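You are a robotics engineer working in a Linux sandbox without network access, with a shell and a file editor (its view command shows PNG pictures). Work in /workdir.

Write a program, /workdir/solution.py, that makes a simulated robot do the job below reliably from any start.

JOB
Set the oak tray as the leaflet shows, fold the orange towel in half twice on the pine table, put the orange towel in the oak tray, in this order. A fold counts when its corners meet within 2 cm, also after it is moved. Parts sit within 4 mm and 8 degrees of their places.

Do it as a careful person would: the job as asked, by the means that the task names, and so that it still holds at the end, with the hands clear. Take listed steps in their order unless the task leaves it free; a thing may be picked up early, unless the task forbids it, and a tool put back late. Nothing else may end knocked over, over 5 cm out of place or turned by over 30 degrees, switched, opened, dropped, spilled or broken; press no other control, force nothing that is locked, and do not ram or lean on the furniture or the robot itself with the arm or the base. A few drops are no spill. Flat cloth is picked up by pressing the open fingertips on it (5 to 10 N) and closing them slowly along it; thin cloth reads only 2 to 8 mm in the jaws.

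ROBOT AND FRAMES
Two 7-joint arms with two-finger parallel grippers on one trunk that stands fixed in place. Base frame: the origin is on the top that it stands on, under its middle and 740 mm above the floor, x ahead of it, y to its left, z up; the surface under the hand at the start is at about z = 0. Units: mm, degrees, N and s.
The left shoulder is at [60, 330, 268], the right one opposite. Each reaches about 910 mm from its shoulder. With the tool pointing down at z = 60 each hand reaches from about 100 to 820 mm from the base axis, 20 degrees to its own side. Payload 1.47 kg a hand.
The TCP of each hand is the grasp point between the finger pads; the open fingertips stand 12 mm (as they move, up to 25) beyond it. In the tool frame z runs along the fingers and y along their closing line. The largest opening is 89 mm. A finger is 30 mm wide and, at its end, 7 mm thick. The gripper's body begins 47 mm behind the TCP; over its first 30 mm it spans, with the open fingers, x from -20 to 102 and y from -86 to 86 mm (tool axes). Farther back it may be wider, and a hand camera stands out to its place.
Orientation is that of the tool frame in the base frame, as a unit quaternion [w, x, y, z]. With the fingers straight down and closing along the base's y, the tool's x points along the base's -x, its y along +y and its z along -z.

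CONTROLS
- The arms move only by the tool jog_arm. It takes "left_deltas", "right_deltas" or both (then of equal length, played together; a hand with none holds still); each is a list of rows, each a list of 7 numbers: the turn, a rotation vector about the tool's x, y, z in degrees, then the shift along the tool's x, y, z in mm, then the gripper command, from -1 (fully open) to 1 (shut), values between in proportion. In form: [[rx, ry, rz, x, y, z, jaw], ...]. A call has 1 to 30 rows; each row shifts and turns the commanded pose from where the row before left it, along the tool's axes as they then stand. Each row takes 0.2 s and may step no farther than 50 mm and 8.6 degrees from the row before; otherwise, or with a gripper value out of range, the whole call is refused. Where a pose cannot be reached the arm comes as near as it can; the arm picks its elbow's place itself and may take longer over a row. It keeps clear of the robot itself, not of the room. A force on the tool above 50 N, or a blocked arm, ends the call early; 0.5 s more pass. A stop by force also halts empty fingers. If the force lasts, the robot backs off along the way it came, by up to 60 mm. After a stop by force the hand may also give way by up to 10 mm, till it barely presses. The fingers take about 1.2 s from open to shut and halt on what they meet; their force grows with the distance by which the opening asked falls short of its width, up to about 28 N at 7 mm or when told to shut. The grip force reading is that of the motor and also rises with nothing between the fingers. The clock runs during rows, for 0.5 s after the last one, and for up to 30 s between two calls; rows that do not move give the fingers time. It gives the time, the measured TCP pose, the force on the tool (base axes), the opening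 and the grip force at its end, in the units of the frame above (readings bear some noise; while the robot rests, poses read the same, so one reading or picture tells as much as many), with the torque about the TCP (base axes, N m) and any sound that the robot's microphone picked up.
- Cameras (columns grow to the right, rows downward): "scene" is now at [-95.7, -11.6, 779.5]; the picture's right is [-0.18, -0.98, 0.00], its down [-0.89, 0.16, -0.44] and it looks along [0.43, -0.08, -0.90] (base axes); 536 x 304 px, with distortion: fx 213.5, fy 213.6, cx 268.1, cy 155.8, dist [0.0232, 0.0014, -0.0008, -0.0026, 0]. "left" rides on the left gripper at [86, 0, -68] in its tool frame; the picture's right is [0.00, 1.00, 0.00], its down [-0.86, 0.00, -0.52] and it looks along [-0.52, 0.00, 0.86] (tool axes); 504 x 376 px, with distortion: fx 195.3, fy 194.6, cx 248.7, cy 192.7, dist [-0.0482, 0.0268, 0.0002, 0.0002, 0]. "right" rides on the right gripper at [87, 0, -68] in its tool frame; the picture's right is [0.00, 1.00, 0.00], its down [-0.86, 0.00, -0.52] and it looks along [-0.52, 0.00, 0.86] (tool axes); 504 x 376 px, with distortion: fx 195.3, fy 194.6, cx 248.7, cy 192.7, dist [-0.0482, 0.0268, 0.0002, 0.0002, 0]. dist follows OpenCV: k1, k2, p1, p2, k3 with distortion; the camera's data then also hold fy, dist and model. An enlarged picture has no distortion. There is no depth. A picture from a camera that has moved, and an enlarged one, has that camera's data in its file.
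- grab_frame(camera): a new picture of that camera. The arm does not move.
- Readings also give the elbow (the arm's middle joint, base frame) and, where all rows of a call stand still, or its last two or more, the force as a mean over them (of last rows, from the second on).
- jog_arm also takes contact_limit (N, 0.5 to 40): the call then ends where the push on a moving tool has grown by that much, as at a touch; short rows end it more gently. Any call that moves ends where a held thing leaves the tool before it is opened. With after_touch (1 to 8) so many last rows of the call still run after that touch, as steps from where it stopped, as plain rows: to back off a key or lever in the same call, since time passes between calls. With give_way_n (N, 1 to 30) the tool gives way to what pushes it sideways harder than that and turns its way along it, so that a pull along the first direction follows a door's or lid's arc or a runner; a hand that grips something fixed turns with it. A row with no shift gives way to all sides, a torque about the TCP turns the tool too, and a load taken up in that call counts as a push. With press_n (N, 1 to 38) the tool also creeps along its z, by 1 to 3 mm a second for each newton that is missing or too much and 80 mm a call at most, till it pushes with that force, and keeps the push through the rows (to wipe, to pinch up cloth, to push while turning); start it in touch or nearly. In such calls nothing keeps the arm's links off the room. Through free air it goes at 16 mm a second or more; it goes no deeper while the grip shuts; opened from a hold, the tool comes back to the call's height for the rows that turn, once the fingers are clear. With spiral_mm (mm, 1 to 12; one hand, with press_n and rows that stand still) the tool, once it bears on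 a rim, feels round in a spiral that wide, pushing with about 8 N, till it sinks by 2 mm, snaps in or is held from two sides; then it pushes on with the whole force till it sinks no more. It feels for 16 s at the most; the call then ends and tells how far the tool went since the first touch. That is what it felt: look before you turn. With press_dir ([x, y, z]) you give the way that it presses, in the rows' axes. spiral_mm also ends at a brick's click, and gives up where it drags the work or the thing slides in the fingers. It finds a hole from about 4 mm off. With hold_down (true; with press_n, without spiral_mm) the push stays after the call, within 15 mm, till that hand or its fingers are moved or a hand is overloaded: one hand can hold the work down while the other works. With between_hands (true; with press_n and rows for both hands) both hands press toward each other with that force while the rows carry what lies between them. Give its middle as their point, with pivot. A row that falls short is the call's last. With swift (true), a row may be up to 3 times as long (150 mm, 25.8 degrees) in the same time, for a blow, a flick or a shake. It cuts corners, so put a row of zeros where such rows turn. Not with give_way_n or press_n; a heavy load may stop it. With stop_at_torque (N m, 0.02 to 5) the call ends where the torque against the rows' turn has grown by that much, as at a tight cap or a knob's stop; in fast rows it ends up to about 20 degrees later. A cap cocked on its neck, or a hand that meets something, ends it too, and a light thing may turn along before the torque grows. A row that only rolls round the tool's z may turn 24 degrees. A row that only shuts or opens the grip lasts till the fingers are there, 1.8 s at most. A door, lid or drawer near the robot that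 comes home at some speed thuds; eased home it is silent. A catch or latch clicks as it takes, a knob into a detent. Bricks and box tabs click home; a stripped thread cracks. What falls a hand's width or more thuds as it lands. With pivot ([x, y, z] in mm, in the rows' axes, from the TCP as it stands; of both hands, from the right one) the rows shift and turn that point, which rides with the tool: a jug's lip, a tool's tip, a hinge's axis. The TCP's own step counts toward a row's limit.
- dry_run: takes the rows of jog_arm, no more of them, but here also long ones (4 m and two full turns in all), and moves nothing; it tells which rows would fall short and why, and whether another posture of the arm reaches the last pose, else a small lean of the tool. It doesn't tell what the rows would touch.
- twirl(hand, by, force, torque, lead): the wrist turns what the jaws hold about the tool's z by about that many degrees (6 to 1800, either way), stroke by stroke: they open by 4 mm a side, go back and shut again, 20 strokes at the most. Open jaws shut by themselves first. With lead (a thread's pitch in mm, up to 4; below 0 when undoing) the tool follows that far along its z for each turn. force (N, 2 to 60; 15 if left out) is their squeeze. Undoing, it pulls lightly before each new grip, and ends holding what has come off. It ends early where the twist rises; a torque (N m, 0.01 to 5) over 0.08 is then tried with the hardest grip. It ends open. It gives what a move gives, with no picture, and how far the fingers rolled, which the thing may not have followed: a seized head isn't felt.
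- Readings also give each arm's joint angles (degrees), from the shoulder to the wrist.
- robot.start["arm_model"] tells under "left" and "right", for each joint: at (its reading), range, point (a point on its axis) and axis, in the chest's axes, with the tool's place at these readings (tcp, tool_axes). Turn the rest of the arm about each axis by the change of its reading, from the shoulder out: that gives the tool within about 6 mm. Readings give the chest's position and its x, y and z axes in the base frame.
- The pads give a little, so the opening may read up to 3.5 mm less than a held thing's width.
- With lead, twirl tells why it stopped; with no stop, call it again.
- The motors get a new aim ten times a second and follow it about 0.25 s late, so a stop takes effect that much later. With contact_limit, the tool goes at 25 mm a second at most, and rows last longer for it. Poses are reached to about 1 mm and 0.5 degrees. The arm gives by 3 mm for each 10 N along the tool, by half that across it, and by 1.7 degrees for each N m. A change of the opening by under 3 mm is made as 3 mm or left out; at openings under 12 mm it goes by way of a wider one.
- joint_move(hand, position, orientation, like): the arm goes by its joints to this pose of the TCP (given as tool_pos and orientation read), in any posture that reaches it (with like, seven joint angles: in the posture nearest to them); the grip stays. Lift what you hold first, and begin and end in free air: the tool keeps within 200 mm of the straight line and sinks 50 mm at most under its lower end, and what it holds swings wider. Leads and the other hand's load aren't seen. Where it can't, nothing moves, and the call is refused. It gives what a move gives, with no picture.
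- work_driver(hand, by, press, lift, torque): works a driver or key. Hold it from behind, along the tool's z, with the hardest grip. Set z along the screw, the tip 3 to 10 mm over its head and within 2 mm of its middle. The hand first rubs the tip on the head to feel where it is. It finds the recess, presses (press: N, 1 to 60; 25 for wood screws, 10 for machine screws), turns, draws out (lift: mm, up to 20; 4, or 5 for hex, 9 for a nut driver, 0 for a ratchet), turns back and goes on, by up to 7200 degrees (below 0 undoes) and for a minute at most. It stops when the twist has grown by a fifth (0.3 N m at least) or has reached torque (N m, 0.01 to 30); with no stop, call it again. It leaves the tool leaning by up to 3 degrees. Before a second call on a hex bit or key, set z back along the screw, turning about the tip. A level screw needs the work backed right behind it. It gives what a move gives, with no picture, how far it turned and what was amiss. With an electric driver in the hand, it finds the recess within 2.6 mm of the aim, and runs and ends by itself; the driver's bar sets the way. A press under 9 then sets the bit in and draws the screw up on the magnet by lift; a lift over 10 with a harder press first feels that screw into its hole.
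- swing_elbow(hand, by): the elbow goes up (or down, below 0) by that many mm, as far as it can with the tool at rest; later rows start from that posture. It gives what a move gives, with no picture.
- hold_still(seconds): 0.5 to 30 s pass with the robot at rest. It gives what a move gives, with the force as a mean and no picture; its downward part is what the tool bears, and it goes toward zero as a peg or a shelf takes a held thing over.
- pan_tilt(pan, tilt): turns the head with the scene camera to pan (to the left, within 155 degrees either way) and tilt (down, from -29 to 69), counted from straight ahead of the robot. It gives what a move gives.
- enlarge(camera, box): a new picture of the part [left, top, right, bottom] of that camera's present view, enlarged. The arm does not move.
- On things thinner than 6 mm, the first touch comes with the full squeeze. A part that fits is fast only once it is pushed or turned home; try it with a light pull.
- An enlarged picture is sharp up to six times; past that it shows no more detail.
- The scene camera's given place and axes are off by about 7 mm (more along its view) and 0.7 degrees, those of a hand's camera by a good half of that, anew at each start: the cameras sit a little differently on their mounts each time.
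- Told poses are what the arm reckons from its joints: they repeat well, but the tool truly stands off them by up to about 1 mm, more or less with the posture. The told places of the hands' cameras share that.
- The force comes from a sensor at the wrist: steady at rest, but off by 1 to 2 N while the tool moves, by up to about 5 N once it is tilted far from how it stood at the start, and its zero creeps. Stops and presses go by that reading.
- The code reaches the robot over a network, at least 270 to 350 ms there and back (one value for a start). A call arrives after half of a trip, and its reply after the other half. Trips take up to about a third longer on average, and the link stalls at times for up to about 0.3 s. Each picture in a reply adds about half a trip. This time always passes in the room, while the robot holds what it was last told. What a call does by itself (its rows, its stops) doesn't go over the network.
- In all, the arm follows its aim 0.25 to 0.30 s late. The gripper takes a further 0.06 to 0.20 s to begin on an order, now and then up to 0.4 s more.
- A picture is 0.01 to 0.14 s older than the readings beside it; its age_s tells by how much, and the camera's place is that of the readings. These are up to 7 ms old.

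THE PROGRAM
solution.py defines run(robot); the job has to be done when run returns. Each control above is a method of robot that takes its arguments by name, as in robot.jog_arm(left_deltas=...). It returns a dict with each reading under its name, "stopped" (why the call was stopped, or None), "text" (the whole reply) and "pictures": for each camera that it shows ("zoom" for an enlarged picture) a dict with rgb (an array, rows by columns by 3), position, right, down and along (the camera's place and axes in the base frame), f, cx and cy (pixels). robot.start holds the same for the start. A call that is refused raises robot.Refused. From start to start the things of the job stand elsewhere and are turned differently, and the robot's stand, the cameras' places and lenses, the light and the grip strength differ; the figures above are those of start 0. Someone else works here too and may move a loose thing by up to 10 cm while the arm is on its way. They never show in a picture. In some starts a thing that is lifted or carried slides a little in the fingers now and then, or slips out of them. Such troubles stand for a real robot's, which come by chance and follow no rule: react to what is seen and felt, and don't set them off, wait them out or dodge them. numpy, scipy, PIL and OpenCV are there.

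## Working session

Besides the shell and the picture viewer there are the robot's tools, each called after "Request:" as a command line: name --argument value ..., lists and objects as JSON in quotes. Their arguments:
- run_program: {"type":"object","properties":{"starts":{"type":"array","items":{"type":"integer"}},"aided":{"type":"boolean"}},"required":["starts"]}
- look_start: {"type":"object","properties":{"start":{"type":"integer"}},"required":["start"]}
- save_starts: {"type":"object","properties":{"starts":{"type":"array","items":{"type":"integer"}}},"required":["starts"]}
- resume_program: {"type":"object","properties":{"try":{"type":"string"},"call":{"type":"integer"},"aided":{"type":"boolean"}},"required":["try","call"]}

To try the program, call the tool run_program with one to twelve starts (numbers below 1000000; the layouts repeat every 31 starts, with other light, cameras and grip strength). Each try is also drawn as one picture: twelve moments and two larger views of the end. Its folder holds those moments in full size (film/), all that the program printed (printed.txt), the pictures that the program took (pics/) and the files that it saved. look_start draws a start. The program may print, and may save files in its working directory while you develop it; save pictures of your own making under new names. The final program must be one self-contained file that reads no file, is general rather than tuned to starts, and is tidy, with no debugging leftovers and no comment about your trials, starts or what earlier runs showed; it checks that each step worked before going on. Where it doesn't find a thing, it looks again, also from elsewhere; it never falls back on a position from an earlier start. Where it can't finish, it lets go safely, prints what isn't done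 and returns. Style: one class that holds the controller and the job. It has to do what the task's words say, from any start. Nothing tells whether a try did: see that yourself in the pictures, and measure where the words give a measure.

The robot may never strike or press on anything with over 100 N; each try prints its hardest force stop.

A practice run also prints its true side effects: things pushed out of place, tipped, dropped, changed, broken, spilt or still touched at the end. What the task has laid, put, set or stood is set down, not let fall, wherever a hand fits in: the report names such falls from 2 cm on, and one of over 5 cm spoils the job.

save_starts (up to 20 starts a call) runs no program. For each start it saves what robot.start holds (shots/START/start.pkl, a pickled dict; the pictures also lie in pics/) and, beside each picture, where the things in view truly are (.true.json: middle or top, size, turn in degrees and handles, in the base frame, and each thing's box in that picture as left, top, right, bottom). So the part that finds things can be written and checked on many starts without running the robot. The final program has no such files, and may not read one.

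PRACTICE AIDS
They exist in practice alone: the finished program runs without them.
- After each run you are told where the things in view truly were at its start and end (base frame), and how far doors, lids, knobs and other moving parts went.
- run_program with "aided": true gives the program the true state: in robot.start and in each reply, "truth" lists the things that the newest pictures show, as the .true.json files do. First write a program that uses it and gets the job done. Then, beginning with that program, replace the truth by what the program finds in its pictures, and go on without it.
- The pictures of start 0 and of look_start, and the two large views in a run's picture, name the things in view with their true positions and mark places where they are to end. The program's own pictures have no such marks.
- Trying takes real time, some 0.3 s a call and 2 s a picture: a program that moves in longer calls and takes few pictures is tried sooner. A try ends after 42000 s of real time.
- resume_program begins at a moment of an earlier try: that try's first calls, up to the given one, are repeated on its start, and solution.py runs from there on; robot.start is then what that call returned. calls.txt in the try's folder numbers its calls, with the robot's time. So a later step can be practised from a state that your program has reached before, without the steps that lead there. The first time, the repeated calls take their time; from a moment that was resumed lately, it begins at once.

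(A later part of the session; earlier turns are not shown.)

```bash
cd /workdir && cat src/2_cloth.py src/3_arm.py src/4_control.py
```

```text
def cloth_patch(redness, share):
    """The largest patch that is redder than wood, cut off at a share of its own redness: its mask and its border."""
    level, mask, border = 0.52, np.zeros(redness.shape, bool), np.zeros((1, 2), np.int32)
    for _ in range(2):
        loops = cv2.findContours(cv2.morphologyEx(np.uint8(redness > level), cv2.MORPH_OPEN, np.ones((3, 3))),
                                 cv2.RETR_EXTERNAL, cv2.CHAIN_APPROX_NONE)[0]
        if loops:
            border = max(loops, key=cv2.contourArea)[:, 0]
            mask = cv2.fillPoly(np.zeros(redness.shape, np.uint8), [border], 1) > 0
            level = share * np.median(redness[mask])
    return mask, border


class Outline:
    """The border of the towel on a level, where all views that show a spot agree on its colour."""
    SPOTS = np.stack(np.meshgrid(np.arange(250, 800, 1.5), np.arange(-560, 660, 1.5), 0.0, indexing="ij"), -1)[:, :, 0]

    def __init__(self, views, height, allowed, share=0.54):
        pixels = [view.project(self.SPOTS + height * UP) for view in views]
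        seen = np.array([sample(view.clear, px) for view, px in zip(views, pixels)]) > 0
        redness = np.where(seen, [sample(view.redness(), px) for view, px in zip(views, pixels)], 9).min(0)
        mask, border = cloth_patch(redness * (seen.any(0) & allowed), share)
        self.inside, self.area = self.SPOTS[::3, ::3][mask[::3, ::3]], 1.5 ** 2 * mask.sum()
        if self.area < 4000:
            raise Setback("the towel is not to be seen")
        loop = gaussian_filter1d(self.SPOTS[border[:, 1], border[:, 0]], 1.2, axis=0, mode="wrap")
        self.points = along_loop(loop, int(norm(np.roll(loop, 1, 0) - loop).sum() / 2) + 1)[0]
        self.middle = (self.points.min(0) + self.points.max(0)) / 2

    def tips(self):
        """The corners, sharpest first: each one's point, the direction into the cloth, and its angle."""
        back, ahead = (unit(np.roll(self.points, shift, 0) - self.points) for shift in (14, -14))
        angles = np.where(np.cross(ahead, back)[:, 2] > 0, angle_between(ahead, back), 180)
        sharp = np.flatnonzero((angles < 135) & (angles == minimum_filter1d(angles, 25, mode="wrap")))
        return [(self.points[i], bearing(ahead[i] + back[i]), angles[i]) for i in sharp[np.argsort(angles[sharp])]]

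    def frame(self, along):
        """The pose and half sizes of the rectangle round the cloth, its x axis the long side nearest to `along`."""
        middle, sides, angle = cv2.minAreaRect(np.float32(self.points[:, :2]))
        angle = along + wrap(angle + 90 * (sides[1] > sides[0]) - along, 180)
        return (at(middle, 0), rot(UP * angle)), np.array([max(sides), min(sides)]) / 2

    def tip_near(self, point, widest=135):
        tips = [tip for tip in self.tips() if tip[2] < widest and norm(tip[0] - point) < 100]
        return min(tips, key=lambda tip: norm(tip[0] - point), default=(point, 0, 180))

    def corner(self, along, *signs):
        """The tip nearest to that corner of the frame whose x and y have these signs."""
        pose, half = self.frame(along)
        return self.tip_near(placed(pose, at(half * signs, 0)))

    def crossing(self, axis, level):
        """Where a line of constant x (axis 0) or y (axis 1) enters and leaves the cloth."""
        along = self.points[np.argsort(abs(self.points[:, axis] - level))[:36], 1 - axis]
        return np.percentile(along, [25, 75])


def seam(views, tip, end):
    """How clearly the shadow of an edge runs over the cloth, from a tip toward another one."""
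    ways = np.array([toward(angle) for angle in bearing(end - tip) + np.arange(-12, 12, 0.25)])
    points, scores = tip + 7 * UP + np.arange(140, 290, 3)[:, None] * ways[:, None], []
    for view in views:
        pixels = view.project(points)
        light = sample(view.lab, pixels)[..., 0]
        dark = (np.minimum(light[:-8], light[8:]) - light[4:-4]).clip(0, 2) * sample(view.clear, pixels)[4:-4]
        scores.append(cv2.dilate(dark, np.ones((5, 1))).mean(1).max())
    return max(scores)


def far_edge(views):
    """The x at which all views show the table's top to end."""
    spots = np.stack(np.meshgrid(np.arange(600, 900), np.arange(-450, 400, 10), 0.0, indexing="ij"), -1)[:, :, 0]
    steps, seen = 0, 20
    for view in views:
        near, far = (view.project(spots + side * AHEAD) for side in (-2.5, 2.5))
        step, clear = norm(sample(view.lab, near) - sample(view.lab, far)), sample(view.clear, near) & sample(view.clear, far)
        steps, seen = steps + (clear * step / (step + 15)).sum(1), seen + clear.sum(1)
    return spots[(steps / seen).argmax(), 0, 0] + 2


def hanging_patch(view):
    """The pixels of the cloth that hangs into a view from above, with its paler rims."""
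    redness = view.redness() * view.clear
    labels = cv2.connectedComponents(np.uint8(redness > 0.38))[1]
    return np.argwhere(np.isin(labels, labels[3][minimum_filter1d(redness[3], 5) > 0.5]))[:, ::-1]


def lowest_corner(views):
    """The lowest point of a hanging cloth, where the lines of sight to it meet; None if a view doesn't show it."""
    eyes, crossers = [], []
    for view in views:
        pixels = hanging_patch(view)
        if len(pixels) < 150:
            return None
        rays = view.sight(pixels) @ view.pose[1].T
        slopes = rays[:, 2] / np.maximum(rays @ unit(at(view.pose[1][:, 2], 0)), 0.05)
        ray = unit(rays[slopes < slopes.min() + 0.008].mean(0))
        eyes.append(view.pose[0])
        crossers.append(np.eye(3) - np.outer(ray, ray))
    return np.linalg.lstsq(np.concatenate(crossers), np.concatenate([c @ e for c, e in zip(crossers, eyes)]))[0]


# ---------------------------------------------------------------- arm kinematics

class Arm:
    """One arm's kinematics, worked out for many postures (rows of joint angles) at once."""

    def __init__(self, hand, model):
        self.hand = hand
        self.zero, self.range, self.points, self.axes, self.tcp = (
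            np.array(model[key], float) for key in ("at", "range", "point", "axis", "tcp"))
        self.range[3, 0] = 23  # the controller stretches the elbow no farther
        self.comfort = self.range.copy()  # keeps the wrist off its singularity, and the elbow free to swing outward
        self.comfort[[0, 1, 5], [0, 1, 0]] = -15, 36 if hand == "right" else 52, 3
        self.tool_axes = np.array(model["tool_axes"]).T
        self.leaflet = np.array([[0.0, 0.0, -1e4]])

    def forward(self, postures):
        turn, shift, points, axes = np.eye(3)[None].repeat(len(postures), 0), SHOULDER[self.hand] * UP, [], []
        for point, axis, change in zip(self.points, self.axes, (postures - self.zero).T):
            points.append(turn @ point + shift)
            axes.append(turn @ axis)
            turn = turn @ rot(change[:, None] * axis)
            shift = points[-1] - turn @ point
        return turn @ self.tcp + shift, turn @ self.tool_axes, np.stack(points, 1), np.stack(axes, 1)

    def reach(self, postures, pose, rounds):
        """The least joint changes toward a pose, as the robot's own controller makes them, and what is left."""
        postures = postures.copy()
        for _ in range(rounds):
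            tcp, tool, points, axes = self.forward(postures)
            miss = np.c_[pose[0] - tcp, rotvec(pose[1] @ tool.transpose(0, 2, 1))]
            rates = np.concatenate([np.radians(np.cross(axes, tcp[:, None] - points)), axes], 2)
            step = (rates @ np.linalg.solve(rates.transpose(0, 2, 1) @ rates + 1e-3 * np.eye(6), miss[..., None]))[..., 0]
            postures += step / np.maximum(1, abs(step).max(1, keepdims=True) / 25)
        return postures, abs(miss).max(1)

    def postures(self, pose):
        out = bearing(pose[0] - SHOULDER[self.hand])
        roll = SIDE[self.hand] * wrap(out - split(pose[1])[0])
        seeds = np.array([[first, second, 0.8 * wrap(SIDE[self.hand] * out - first), 100, fifth, 50, roll - fifth]
                          for first in range(10, 171, 10) for second in (-85, -35, 40) for fifth in (-80, 0, 80)], float)
        found, miss = self.reach(seeds, pose, 16)
        found = wrap(found[miss < 0.5])
        found = found[(found[:, 0] > 0) & (self.margin(found) > 0)]
        return found[np.unique(np.round(found / 4), axis=0, return_index=True)[1]]

    def room(self, postures):
        """The least margin to the leaflet or the table."""
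        tcp, tool, points, axes = self.forward(postures)
        along, inward = SIDE[self.hand] * axes[:, 2], SIDE[self.hand] * axes[:, 1]
        sheet = (self.leaflet - points[0, 0]).T
        a, b, c = along @ sheet, inward @ sheet, np.cross(along, inward) @ sheet
        upper_arm = np.sqrt((a - a.clip(0, 290)) ** 2 + (b - b.clip(0, 85)) ** 2 + c ** 2).min(1) - 62
        links = np.stack([points[:, 3], points[:, [3, 5]].mean(1), points[:, 5], points[:, 6] - 97 * tool[:, :, 2]], 1)
        forearm = norm(links[:, :, None] - self.leaflet).min((1, 2)) - 75
        wrist = norm((tcp - 130 * tool[:, :, 2])[:, None] - self.leaflet).min(1) - 50
        return np.min([upper_arm, forearm, wrist, links[..., 2].min(1) - 140], 0)

    def margin(self, postures):
        """The least margin to a joint's stop, which counts heavily once it is used up, or to the end of its comfort."""
        hard, soft = (np.minimum(postures - low, high - postures).min(1) for low, high in (self.range.T, self.comfort.T))
        return np.minimum(10 * (hard - 1), soft)

    def rehearse(self, postures, poses):
        """The least room, and the least margin to a joint's stop, on the way through the poses from each posture."""
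        margins = []
        for pose in poses:
            postures, miss = self.reach(postures, pose, 3)
            margins.append([self.room(postures), np.where(miss > 3, -miss - 20, self.margin(postures))])
        return np.min(margins, 0)


def coordinates(hand, pose, roll=0.0):
    """A pose as position, heading and lean, the heading unwound to where the wrist can roll."""
    heading, lean = split(pose[1])
    middle = bearing(pose[0] - SHOULDER[hand]) - SIDE[hand] * roll
    return np.r_[pose[0], middle + wrap(heading - middle), lean]


def tracks(starts, paths, step, turn):
    """Each hand's path cut into small steps, the hands passing their waypoints together."""
    rows = {hand: [starts[hand]] for hand in paths}
    for goals in zip(*paths.values()):
        ends = {hand: coordinates(hand, goal) for hand, goal in zip(paths, goals)}
        gaps = [ends[hand] - rows[hand][-1] for hand in paths]
        count = int(max(max(norm(gap[:3]) / step, (abs(gap[3]) + norm(gap[4:])) / turn) for gap in gaps)) + 1
        for hand in paths:
            rows[hand] += list(np.linspace(rows[hand][-1], ends[hand], count + 1)[1:])
    return {hand: [(row[:3], rot(row[4:]) @ attitude(row[3])) for row in rows[hand]] for hand in paths}


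# ---------------------------------------------------------------- controller and job

class Job:
    GRIP_HEIGHT = {"yellow": 4, "pink": 4, "teal": 4, "crock": 6, "cork": 6.5, "dish": 9, "soap": 7}
    EASY_REACH = 615
    HOLDER = {"cork": "crock", "soap": "dish"}
    SEAT_HEIGHT = {"cork": 25.5, "soap": 13}
    SURVEY = {"left": [(450, 300, 300, -135, 0, 0), (540, 320, 240, -90, 30, -20), (470, 260, 250, -45, 0, 0),
                       (480, 200, 210, -10, 28, -90), (500, 330, 230, 10, 22, 150), (480, 420, 280, -60, 20, 30),
                       (450, 500, 300, -90, 0, 0)],
              "right": [(450, -260, 300, 135, 0, 0), (580, -250, 240, 90, 30, 0), (520, -240, 230, 45, 0, 0),
                        (430, -270, 230, 0, 22, 180), (450, -110, 230, 0, 0, 0), (430, 80, 220, -15, 25, 110),
                        (520, -20, 230, -60, 0, 0)]}
    # x from the table's far edge, share of the strip's length and y from its right end, z, and the tool's angles
    PAGE_TURN = [(0, 1, -45, 75, 16, -35, 0), (-45, 1, -110, 101, 16, -15, -30), (-40, 0.5, 0, 101, 21, 5, -10),
                 (-22, 0.25, 20, 95, 23, 10, 10), (-13, 0, 90, 104, 25, 10, 10), (-9, 0, 66, 97, 28, 10, 10),
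                 (-7, 0, 51, 69, 30, 10, 10), (-5, 0, 37, 35, 30, 6, 10), (-10, 0, 17, 65, 30, 2, 10),
                 (-41, 0, 35, 120, 30, 0, 10)]

    def __init__(self, robot):
        self.robot, self.last = robot, robot.start
        self.arms = {hand: Arm(hand, robot.start["arm_model"][hand]) for hand in SIDE}
        self.opening = {hand: FULL_OPEN for hand in SIDE}
        self.mount = {camera: np.zeros(6) for camera in ("scene", *SIDE)}
        self.lens = {hand: View(robot.start["pictures"][hand], np.zeros(6)) for hand in SIDE}
        for hand, lens in self.lens.items():
            lens.pose = compose(inverse(self.pose(hand)), lens.told)
        self.where, self.match, self.set, self.held = {}, {}, [], None
        self.cloth, self.edge, self.missed = np.zeros((0, 3)), None, []
        self.lifts_left, self.in_tray, self.folded, self.stowed = 40, False, False, False

    # ------------------------------------------------------------ moving

    def call(self, control, **arguments):
        try:
            reply = getattr(self.robot, control)(**arguments)
        except self.robot.Refused as refusal:
            raise Setback(f"{control} was refused: {refusal}") from refusal
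        if "left_tool_pos" in reply:
            self.last = reply
        if self.held:
            name, hand, hold = self.held
            if "left the tool" in reply["text"] or self.width(hand) < 12:
                self.held = None
            else:
                self.where[name] = compose(self.pose(hand), inverse(hold))
        return reply

    def pose(self, hand):
        w, *vector = self.last[hand + "_orientation"]
        return np.array(self.last[hand + "_tool_pos"], float), Rotation.from_quat([*vector, w]).as_matrix()

    def width(self, hand):
        return self.last[hand + "_width"]

    def joints(self, hand):
        return np.array([self.last[hand + "_joint angles"]], float)

    def here(self, hand):
        return coordinates(hand, self.pose(hand), self.joints(hand)[0, 6])

    def jaw(self, hand):
        return float(1 - 2 * min(self.opening[hand] / FULL_OPEN, 1))

    def transit(self, hand, legs, end, sway):
        """The room of the arm and the hand while the joints turn from posture to posture, for many such ways."""
        arm, start = self.arms[hand], self.pose(hand)
        corners = np.r_[np.concatenate(hand_pieces(self.width(hand))), [[102, 0, -47]]]
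        floor = min(placed(start, corners)[:, 2].min(), placed(end, corners)[:, 2].min(), 120) - 25
        margins = []
        for i in range(1, 2 * len(legs) - 2):
            between = (legs[i // 2] + legs[(i + 1) // 2]) / 2
            tcp, tool = arm.forward(between)[:2]
            margins += [arm.room(between) + 4, tcp[:, 2] + (tool[:, 2] @ corners.T).min(1) - floor,
                        sway + 10 - norm(tcp - start[0] - i / (2 * len(legs) - 2) * (end[0] - start[0])),
                        tcp[:, 2] - min(start[0][2], end[0][2]) + 45]
        return np.min(margins, 0)

    def plan(self, hand, path, sway=150):
        """The room that the arm has along a path, and the postures to go through first if the present one won't do.

        The posture may change on the way to the path's start, or beforehand with the tool at rest.
        """
        arm, now, start = self.arms[hand], self.joints(hand), self.pose(hand)
        best = arm.rehearse(now, tracks({hand: self.here(hand)}, {hand: path}, 50, 12)[hand][1:]).min(), []
        for end, *rest in (path, [start, *path]):
            postures = arm.postures(end) if best[0] < 10 else []
            if len(postures):
                legs, change = np.linspace(now, postures, 5), abs(postures - now).max(1)
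                if end is start:
                    legs = np.array([arm.reach(leg, start, 6)[0] for leg in legs])
                room = arm.rehearse(postures, tracks({hand: coordinates(hand, end)}, {hand: rest}, 50, 12)[hand]).min(0)
                room = np.minimum(room, self.transit(hand, legs, end, sway))
                i = np.argmax(np.minimum(room, 16) - change / 40)
                size = change[i] / 40 if end is start else abs(postures[i, 0] - now[0, 0]) / 80
                if room[i] > best[0] + 2:
                    best = room[i], legs[[4] if size < 1 else [2, 4] if size < 2 else [1, 2, 3, 4], i]
        return best

    def ready(self, hand, path, sway=150, least=-6):
        """Goes to the start of a path, in a posture from which the arm can follow all of it."""
        room, legs = self.plan(hand, path, sway)
        if room < least:
            raise Setback(f"the {hand} arm has no room for that")
        with contextlib.suppress(Setback):
            for leg in legs:
                (tcp,), (tool,) = self.arms[hand].forward(leg[None])[:2]
                *vector, w = Rotation.from_matrix(tool).as_quat().tolist()
                self.call("joint_move", hand=hand, position=tcp.tolist(), orientation=[w, *vector], like=leg.tolist())
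        self.move(hand, path[0])

    def follow(self, paths, step=45, **options):
        """Moves the hands through their waypoints. With a contact limit, tells whether something was touched."""
        rows = {}
        for hand, poses in tracks({hand: self.here(hand) for hand in paths}, paths, step, 8).items():
            arm, now = self.arms[hand], self.joints(hand)
            if arm.rehearse(now, poses)[0, 0] < min(-12, arm.room(now)[0] - 5):
                raise Setback(f"the {hand} arm would run out of room")
            steps = [compose(inverse(a), b) for a, b in zip(poses, poses[1:])]
            rows[hand + "_deltas"] = [np.r_[rotvec(turn), shift, self.jaw(hand)].tolist() for shift, turn in steps]
        for first in range(0, len(steps), 30):
            reply = self.call("jog_arm", **{key: value[first:first + 30] for key, value in rows.items()}, **options)
            if reply["stopped"] and "contact_limit" in options and "left the tool" not in reply["stopped"]:
                return True
            if reply["stopped"] or "out of reach" in reply["text"]:
                raise Setback(reply["stopped"] or "a pose is out of reach")
        return False

    def move(self, hand, *path, **options):
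        return self.follow({hand: path}, **options)

    def grip(self, hands, width):
        """Opens or shuts the jaws. A grip that stalls before it squeezes is eased and shut again."""
        self.opening.update({hand: width for hand in hands})
        self.call("jog_arm", **{hand + "_deltas": [[0] * 6 + [self.jaw(hand)]] for hand in hands})
        for hand in list(hands) * 2:
            if width == 0 and self.last[hand + "_gripper_force"] < 13:
                eased = 1 - 2 * min((self.width(hand) + 6) / FULL_OPEN, 1)
                self.call("jog_arm", **{hand + "_deltas": [[0] * 6 + [eased], [0] * 6 + [1]]})

    def grip_on_the_way(self, hand, width, shift):
        """Takes the jaws to an opening while the hand makes a short move."""
        before, self.opening[hand] = self.jaw(hand), width
        step = (np.array(shift) / 5 @ self.pose(hand)[1]).tolist()
        jaws = np.linspace(before, self.jaw(hand), 6)[1:].tolist()
        self.call("jog_arm", **{hand + "_deltas": [[0, 0, 0, *step, jaw] for jaw in jaws]})

    def press(self, hand, force, **options):
        self.call("jog_arm", **{hand + "_deltas": [[0] * 6 + [self.jaw(hand)]] * 7}, press_n=force, **options)

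    def rise(self, hand, height):
        position, axes = self.pose(hand)
        if position[2] < height - 5:
            self.move(hand, (at(position, height), axes), step=30)

    def park(self, hand):
        home = np.array([440.0, -470 * SIDE[hand], 290]), attitude(70 * SIDE[hand])
        if norm(self.pose(hand)[0] - home[0]) > 50:
            self.rise(hand, 170)
            if self.plan(hand, [home])[0] < 4:
                self.rise(hand, 260)
            self.ready(hand, [home], sway=200, least=-12)

    def clearance(self, points, ignore=(), table=True):
        """How near points come to the table, the cloths and the other things."""
        gaps = [points[:, 2].min() + 3] * table
        for name, pose in self.where.items():
            x, y, z = within(pose, points).T
            if name == "leaflet":
                gaps.append(np.maximum(0.877 * (x - 94) + 0.48 * z, abs(y) - 210).min())
            elif name == "tray":
                outside = np.max([abs(x) - 135, abs(y) - 140, z + 3 - np.where(x > 53, WELL_TOP, TRAY_RIM)], 0)
                in_bay = np.min([88 - abs(x - BAY_MIDDLE[0]), 131 - abs(y), z + 3 - TRAY_FLOOR], 0)
                gaps.append(np.maximum(outside, in_bay).min() + 99 * (name in ignore))
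            elif name not in ignore:
                gaps.append(SHAPES[name].distance(pose, points).min())
        if len(self.cloth):
            gaps.append(np.maximum(KDTree(self.cloth[:, :2]).query(points[:, :2])[0], points[:, 2] - 80).min() + 2)
        return min(gaps)

    # ------------------------------------------------------------ looking

    def view_of(self, camera, picture):
        pieces = [placed(self.pose(camera), piece) for piece in hand_pieces(self.width(camera))] if camera in SIDE else []
        return View(picture, self.mount[camera], pieces)

    def look(self, camera):
        return self.view_of(camera, self.call("grab_frame", camera=camera)["pictures"][camera])

    def close_up(self, hand, point, radius):
        lens = self.lens[hand]
        corners = within(self.pose(hand), point) + box((-radius, radius), (-radius, radius), [0]) @ lens.pose[1].T
        pixels = np.int32(np.clip(lens.project(corners), 0, np.array(lens.clear.shape[::-1]) - 1))
        if np.ptp(pixels, axis=0).min() < 40:
            return self.look(hand)
        reply = self.call("enlarge", camera=hand, box=np.r_[pixels.min(0), pixels.max(0)].tolist())
        return self.view_of(hand, reply["pictures"]["zoom"])

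    def survey_path(self, hand):
        return [(np.array(stop[:3], float), attitude(*stop[3:])) for stop in self.SURVEY[hand]]

    def avoid_leaflet(self, pose):
        sheet = [(94 - z * 145 / 265, y, z) for z, count in ((265, 22), (200, 8), (130, 8), (60, 8))
                 for y in np.linspace(-210, 210, count)]
        for arm in self.arms.values():
            arm.leaflet = placed(pose, sheet)

    def survey(self):
        """Looks the table over with both hands, calibrates their cameras and finds everything.

        The leaflet stands close to the upper arms, so it is looked for before more than the wrists move.
        """
        views = {hand: [self.look(hand)] for hand in SIDE}
        self.follow({hand: [(self.pose(hand)[0], attitude(-25 * side))] for hand, side in SIDE.items()})
        score, pose = search("leaflet", [self.look(hand) for hand in SIDE], self.open_table("leaflet"))
        if score > 0.2:
            self.avoid_leaflet(pose)
        for hand in SIDE:
            self.ready(hand, self.survey_path(hand), sway=200, least=-30)
        for stops in zip(*map(self.survey_path, SIDE)):
            self.follow({hand: [stop] for hand, stop in zip(SIDE, stops)})
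            for hand in SIDE:
                views[hand].append(self.look(hand))
        for hand in SIDE:
            self.mount[hand] = calibrate(views[hand])
            for view in views[hand]:
                view.remount(self.mount[hand])
        for name in ("leaflet", "tray", "board", *PARTS):
            score, self.where[name] = search(name, views["right"][2:] + views["left"][3:5], self.open_table(name))
            if score < 0.22 and name not in PARTS:
                self.find_again(name, [])
        self.avoid_leaflet(self.where["leaflet"])
        self.edge = far_edge(views["left"] + views["right"])
        self.cloth = Outline(views["left"][1:4], 12, self.bare_table()).inside
        self.level_camera()

    def open_table(self, name):
        if name == "leaflet":
            return GRID[..., 0] < 240
        x, y, _ = np.moveaxis(within(self.where["leaflet"], GRID), -1, 0)
        in_reach = np.min([norm(GRID - at(shoulder, 0)) for shoulder in SHOULDER.values()], 0) < 690
        return ((x > 105) | (abs(y) > 220)) & (abs(GRID[..., 0] - 450) < 270) & in_reach

    def bare_table(self):
        """The spots of an outline that are on the table, but not on the tray or the board, whose wood is reddish."""
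        gaps = [SHAPES[name].distance(self.where[name], Outline.SPOTS + 4 * UP) for name in ("tray", "board")]
        return (np.min(gaps, 0) > 5) & (Outline.SPOTS[..., 0] < self.edge - 1)

    def find_again(self, name, tried):
        """Looks the whole table over for a thing that is not at the spots tried."""
        self.park("left")
        self.rise("right", 200)
        views = []
        for stop in self.survey_path("right")[1:]:
            self.ready("right", [stop])
            views.append(self.look("right"))
        untried = np.all([norm(GRID - at(point, 0)) > 35 for point in tried], 0)
        self.where[name] = search(name, views, self.open_table(name) & untried)[1]

    def focus(self, name):
        """The point to look at: a part's middle, or the tray's next empty well."""
        if name in PARTS:
            return np.minimum(self.where[name][0], [np.inf, np.inf, 55])
        empty = [(80, 0.8 * well[1], WELL_TOP) for part, well in WELLS.items() if part not in self.set]
        return placed(self.where[name], (empty + [(50, 0, WELL_TOP)])[0])

    def view_on(self, hand, name):
        """A close view of a thing, less what the parts in the hand or in the tray cover."""
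        view = self.close_up(hand, self.focus(name), 75 if name in PARTS else 300 if self.held or "dish" in self.set else 150)
        for part in self.set * (name == "tray") + list(self.held[:1] if self.held else ()):
            view.hide(placed(self.where[part], SHAPES[part].points))
        return view

    def still_there(self, hand, name):
        view, before = self.view_on(hand, name), self.where[name]
        if name in PARTS:
            score, pose = refine(SHAPES[name], [view], before, [3, 3, 0], [0, 0, 4])
        else:
            score, pose = locate(name, [view], before, self.open_table(name))
        across = np.cross(pose[0] - before[0], unit(before[0] - view.pose[0]))
        return score > 0.45 * self.match[name] and norm(across) < (4 if name in PARTS else 6)

    def keep_track(self, views, but):
        """Follows loose parts that someone has moved, so that the hands keep clear of them."""
        for name in set(BRIGHT_PARTS) - {but, *self.set, self.held and self.held[0]}:
            points = placed(self.where[name], 0.7 * SHAPES[name].points)[None]
            in_sight = [view for view in views if sample(view.clear, view.project(points)).all()]
            if in_sight and colour_vote(SHAPES[name].colour, in_sight, points).mean() < 0.1:
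                score, pose = search(name, views, self.open_table(name) & (norm(GRID - at(points[0, 0], 0)) < 125))
                if score > 0.25:
                    self.where[name] = pose

    def inspect(self, name):
        """Measures a thing from opposite sides, and searches for it if it has gone."""
        tried, height = [], 210 if name == "tray" and "dish" in self.set else 150
        for attempt in range(6):
            middle, paths = self.focus(name), {}
            for hand in ("right", "left")[:1 + (name in PARTS)]:
                out = bearing(middle - SHOULDER[hand]) / 2 + 25 * (attempt % 2)
                headings = sorted((out - 75, out + 75), key=lambda heading: abs(heading - self.here(hand)[3]))
                paths[hand] = [(at(middle, height) + 15 * toward(heading), attitude(heading)) for heading in headings]
            hand = self.held[1] if self.held else max(paths, key=lambda hand: min(self.plan(hand, paths[hand])[0], 4))
            self.park(other(hand))
            self.rise(hand, 150)
            self.ready(hand, paths[hand])
            views, wide = [self.view_on(hand, name)], [self.look(hand)]
            self.move(hand, paths[hand][1])
            views.append(self.view_on(hand, name))
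            self.keep_track(wide + [self.look(hand)], name)
            score, pose = locate(name, views, self.where[name], self.open_table(name))
            if score > 0.32 - 0.01 * attempt:
                self.where[name], self.match[name] = pose, score
                if norm(self.focus(name) - middle) < 30:
                    return views
            elif attempt % 2:
                tried.append(middle)
                self.find_again(name, tried)
        raise Setback(f"the {name} is not to be seen")
```

```bash
cd /workdir && cat src/5_tray.py src/7_job.py src/9_main.py
```

```text
    # ------------------------------------------------------------ setting the tray

    def seat(self, name):
        """The pose in which a part is to end."""
        if name in self.HOLDER:
            holder = self.where[self.HOLDER[name]]
            return holder[0] + self.SEAT_HEIGHT[name] * UP, rot(UP * bearing(holder[1][:, 0]))
        height = TRAY_FLOOR + SHAPES[name].rest_height(np.eye(3))
        return compose(self.where["tray"], (at(WELLS[name], height), np.eye(3)))

    def seated(self, name):
        off, turn = compose(inverse(self.seat(name)), self.where[name])
        aligned = SHAPES[name].round or abs(wrap(bearing(turn[:, 0]), 180)) < 6
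        centred = norm(off[:2]) < (3 if name == "soap" else 5)
        down = abs(off[2]) < (4 if name in ("crock", "cork", "dish") else 10)
        return centred and aligned and down and angle_between(turn[:, 2], UP) < 7

    def holds(self, name, pitches):
        """Ways to take a part: the tool's pose in the part's frame, and the part's width between the fingers."""
        shape, axes = SHAPES[name], self.where[name][1]
        level = bearing(axes[2]) if shape.round else 0
        for yaw, pitch in itertools.product(range(0, 360, 15 if shape.round else 90), pitches):
            tool = attitude(level + yaw) @ rot(LEFT * pitch)
            width = np.ptp(shape.points @ tool[:, 1])
            if width < 65 and abs(axes[2] @ tool[:, 1]) < (0.45 if axes[2, 2] > 0.7 else 0.2):
                yield (self.GRIP_HEIGHT[name] * UP - (tip_length(width) - 6) * tool[:, 2], tool), width

    def route(self, grasp, target):
        """Over a part, down to it, up over everything, across and down."""
        return [(at(grasp[0] - 50 * grasp[1][:, 2], 160), grasp[1]), (grasp[0] - 50 * grasp[1][:, 2], grasp[1]), grasp,
                (at(grasp[0], 150), grasp[1]), (at(target[0], 150), target[1]), target]

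    def choose(self, name, hands, pitches, goals):
        """The hand, hold and goal with the most room for the fingers and the arm at both ends."""
        options = []
        for hold, width in self.holds(name, pitches):
            grasp = compose(self.where[name], hold)
            gap = min(self.clearance(placed(grasp, hand_cloud(w)), [name]) for w in (width, width + 16))
            options.append((min(gap, 10) - abs(wrap(split(grasp[1])[0] - 20)) / 90, gap, hold, width, grasp))
        trials = []
        for merit, gap, hold, width, grasp in sorted(options, key=lambda option: -option[0])[:8]:
            ranked, cloud = [], hand_cloud(width + 12)
            for goal in goals:
                target = compose(goal, hold)
                end_gap = self.clearance(placed(target, cloud), [name, self.HOLDER.get(name)])
                turn = norm(rotvec(target[1] @ grasp[1].T))
                ranked.append((merit + min(end_gap, 10) - turn / 120, min(gap, end_gap), hold, width, grasp, goal))
            trials += sorted(ranked, key=lambda trial: -trial[0])[:8]
        best = None
        for _, gap, hold, width, grasp, goal in sorted(trials, key=lambda trial: -trial[0]):
            for hand in hands:
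                if best is None or min(3 * gap, 8) > best[0]:
                    room = min(self.plan(hand, self.route(grasp, compose(goal, hold)))[0], 3 * gap, 8)
                    if best is None or room > best[0]:
                        best = room, hand, hold, width, goal
        if best is None or best[0] < -6:
            raise Setback(f"there is no room to take the {name}")
        return best[1:]

    def fetch(self, name, hand, hold, width, goal):
        """Takes a part and brings it over its goal, no higher than the things in its way call for."""
        route = self.route(compose(self.where[name], hold), compose(goal, hold))
        self.park(other(hand))
        self.opening[hand] = width + 16
        self.ready(hand, route)
        for stage, care in zip(route[1:3], ({}, {"contact_limit": 5})):
            if not self.still_there(hand, name):
                raise Setback(f"the {name} has moved")
            if self.move(hand, stage, **care):
                raise Setback(f"the fingers met something on the way to the {name}")
        self.grip([hand], 0)
        if abs(self.width(hand) + 0.5 - width) > 5:
            raise Setback(f"the jaws did not get the {name}")
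        self.held = name, hand, hold
        cloud = np.r_[hand_cloud(width), within(hold, SHAPES[name].points)]
        for height in range(int(max(route[2][0][2], route[5][0][2])) + 30, 200, 10):
            way = [(at(position, height), axes) for position, axes in route[3:5]]
            poses = tracks({hand: coordinates(hand, way[0])}, {hand: way[1:]}, 15, 8)[hand]
            if self.clearance(np.concatenate([placed(pose, cloud) for pose in poses]), [name]) > 30:
                break
        self.move(hand, *way, step=30)

    def let_go(self, hand, extra=12):
        self.held = None
        self.grip([hand], self.width(hand) + extra)
        self.rise(hand, 160)
        self.opening[hand] = FULL_OPEN

    def free_spots(self, name):
        """Spots on the table that the right hand can reach, the clearest first."""
        spots = [p for p in box(range(420, 640, 20), range(-200, 240, 20), [5])
                 if norm((p - SHOULDER["right"])[:2]) < self.EASY_REACH - 10]
        spots.sort(key=lambda p: norm(p - [440, np.clip(self.where[name][0][1], 0, 160), 0]))
        return sorted(spots, key=lambda p: -min(self.clearance(p + ring(0, 25), [name], table=False), 20))

    def set_down(self, spot):
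        """Lowers the held part onto the table, turned as it is."""
        name, hand, hold = self.held
        axes = self.where[name][1]
        target = compose((at(spot, SHAPES[name].rest_height(axes)), axes), hold)
        if norm((self.pose(hand)[0] - target[0])[:2]) > 20:
            self.rise(hand, 150)
            self.ready(hand, [(at(target[0], 150), target[1]), target])
        self.move(hand, raised(target, 25), step=30)
        self.move(hand, raised(target, -6), contact_limit=3, step=3)
        self.let_go(hand, 20)

    def stand_up(self, name):
        """Stands a part upright on a free spot of the table, where the right hand can take it."""
        height = SHAPES[name].rest_height(np.eye(3))
        goals = [(at(spot, height), axes) for spot in self.free_spots(name)[:12:2] for axes in turned(45)]
        pitches = (0,) if self.where[name][1][2, 2] > 0.7 else (-65, -45, -35, 35, 45, 65)
        hand, hold, width, goal = self.choose(name, ("right", "left"), pitches, goals)
        self.fetch(name, hand, hold, width, goal)
        self.set_down(goal[0])

    def insert(self, name):
        """Takes an upright part and lowers it into its place, trying spots round about while it lands on a rim."""
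        goals = [compose(self.seat(name), (np.zeros(3), axes)) for axes in turned(30 if SHAPES[name].round else 180)]
        hand, hold, width, goal = self.choose(name, ["right"], [0], goals)
        over_seat = compose(inverse(self.seat(name)), compose(goal, hold))
        self.fetch(name, hand, hold, width, goal)
        if not self.still_there(hand, self.HOLDER.get(name, "tray")):
            self.inspect_tray()
        target = compose(self.seat(name), over_seat)
        self.move(hand, (at(target[0], self.pose(hand)[0][2]), target[1]), raised(target, 32), step=25)
        for radius, angle in [(0, 0), *itertools.product((3, 6), range(0, 360, 60))]:
            aim = target[0] + radius * toward(angle + 10 * radius), target[1]
            if radius:
                lifted = raised(self.pose(hand), 15)
                self.move(hand, lifted, (at(aim[0], lifted[0][2]), aim[1]), step=8)
            self.move(hand, raised(aim, -3), contact_limit=3, step=2.5)
            if self.pose(hand)[0][2] - target[0][2] > 4:
                self.press(hand, 8)
            if name in self.HOLDER or self.pose(hand)[0][2] - target[0][2] < 9.5:
                self.let_go(hand)
                self.where[name] = compose(aim, inverse(hold))
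                return
        raise Setback(f"the {name} does not go in")

    def press_cork(self, hand):
        """Pushes the cork home with the shut fingertips, no harder than it takes."""
        position = self.where["cork"][0]
        home = spot(position, attitude(20), self.seat("crock")[0][2] + self.SEAT_HEIGHT["cork"] + 10.5)
        self.opening[hand] = 8
        self.ready(hand, [raised(home, 70), home])
        self.move(hand, raised(home, 16), step=25)
        self.move(hand, raised(home, -3), contact_limit=3, step=2.5)
        for force in (12, 24, 36):
            self.press(hand, force)
            if self.pose(hand)[0][2] < home[0][2] + 1:
                break
        self.rise(hand, 150)
        self.opening[hand] = FULL_OPEN

    def level_camera(self):
        """The tray lies on the table, so the height at which it is seen is an error of the right camera's mount."""
        views = self.inspect("tray")
        seen = np.array([placed(fit_wells(view, self.where["tray"], WELLS.values(), True), at(WELLS["teal"], 0))
                         for view in views])
        errors = seen - at(seen.mean(0), 0)
        self.mount["right"][:3] -= np.mean([error @ view.told[1] for error, view in zip(errors, views)], 0)

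    def inspect_tray(self):
        """Measures the tray, finely by its empty wells. The parts set in it go along if it has been moved."""
        before = self.where["tray"]
        views = self.inspect("tray")
        level = at(self.where["tray"][0], 0), self.where["tray"][1]
        wells = [well for name, well in WELLS.items() if name not in self.set]
        first, second = (fit_wells(view, level, wells, False) if wells else level for view in views)
        self.where["tray"] = (first[0] + second[0]) / 2, rot(rotvec(second[1] @ first[1].T) / 2) @ first[1]
        if norm(self.where["tray"][0] - before[0]) > 8:
            for name in self.set:
                self.where[name] = compose(self.where["tray"], compose(inverse(before), self.where[name]))
        return views

    def check_tray(self):
        """Looks whether all parts show in their places; those that don't are to be set anew."""
        views = self.inspect_tray()
        for view in views:
            view.clear[:] = 1
        for name in set(self.set) - set(self.HOLDER.values()):
            points = placed(self.where[name], 0.9 * SHAPES[name].points)
            if colour_vote(SHAPES[name].colour, views, points[None]).mean() < 0.1:
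                self.inspect(name)
                if not self.seated(name):
                    self.set.remove(name)
        if len(self.set) < len(PARTS):
            raise Setback("the parts have not stayed in their places")

    def make_room(self, name):
        """Measures the loose parts near a part anew, and moves one away that is close beside it."""
        gaps = {near: norm(self.where[near][0] - self.where[name][0]) for near in PARTS if near not in (name, *self.set)}
        for near in sorted(gaps, key=gaps.get)[:3]:
            if gaps[near] < 160:
                self.inspect(near)
            if norm(self.where[near][0] - self.where[name][0]) < 60:
                return self.stand_up(near)

    def set_part(self, name):
        setbacks = pressed = 0
        for attempt in range(14):
            with self.attempt(self.free_hands):
                if setbacks >= 2:
                    setbacks = 0
                    self.make_room(name)
                setbacks += 1
                if name in WELLS and attempt == 0:
                    self.inspect_tray()
                self.inspect(name)
                if name in WELLS and attempt and not self.seated(name):
                    self.inspect_tray()
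                off, turn = compose(inverse(self.seat(name)), self.where[name])
                in_mouth = name == "cork" and norm(off[:2]) < 5 and turn[2, 2] > 0.97
                if in_mouth and not (pressed and self.seated(name)):
                    pressed += 1
                    self.press_cork("right")
                elif self.seated(name):
                    return self.set.append(name)
                elif turn[2, 2] < 0.7 or norm((self.where[name][0] - SHOULDER["right"])[:2]) > self.EASY_REACH:
                    self.stand_up(name)
                else:
                    self.insert(name)
                setbacks -= 1
        raise Setback(f"the {name} is not in its place")

    def free_hands(self):
        for free in self.free_spots(self.held[0])[:40:5] if self.held else ():
            with contextlib.suppress(Setback):
                if self.held:
                    self.set_down(free)
        for hand in SIDE:
            if self.opening[hand] < FULL_OPEN:
                self.let_go(hand, 12 * (self.opening[hand] == 0))

    def set_tray(self):
        for name in PARTS:
            if name not in self.set:
                self.set_part(name)
        self.check_tray()

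    # ------------------------------------------------------------ the whole job

    @contextlib.contextmanager
    def attempt(self, recover):
        """Ends its block at a setback, and lets go safely."""
        try:
            yield
        except Setback as setback:
            print(f"Setback: {setback}")
            with contextlib.suppress(Setback):
                recover()

    def persist(self, stage, recover, tries):
        for _ in range(tries):
            with self.attempt(recover):
                stage()
                return True
        return False

    def work(self):
        """Does the stages in their order, each only if those before it have worked. Gives what is not done."""
        for stage in ((self.survey, self.free_hands, 3), (self.set_tray, self.free_hands, 3),
                      (self.stow_towel, self.put_towel_down, 12), (self.set_tray, self.free_hands, 2)):
            if not self.persist(*stage):
                break
        for hand in SIDE:
            with contextlib.suppress(Setback):
                self.park(hand)
        steps = {**{f"setting the {name}": name in self.set for name in PARTS},
                 "folding the towel": self.folded, "putting the towel in the tray": self.stowed}
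        return [step for step, done in steps.items() if not done]


def run(robot):
    undone = Job(robot).work()
    print("Not done: " + ", ".join(undone) if undone else "The job is done.")
```

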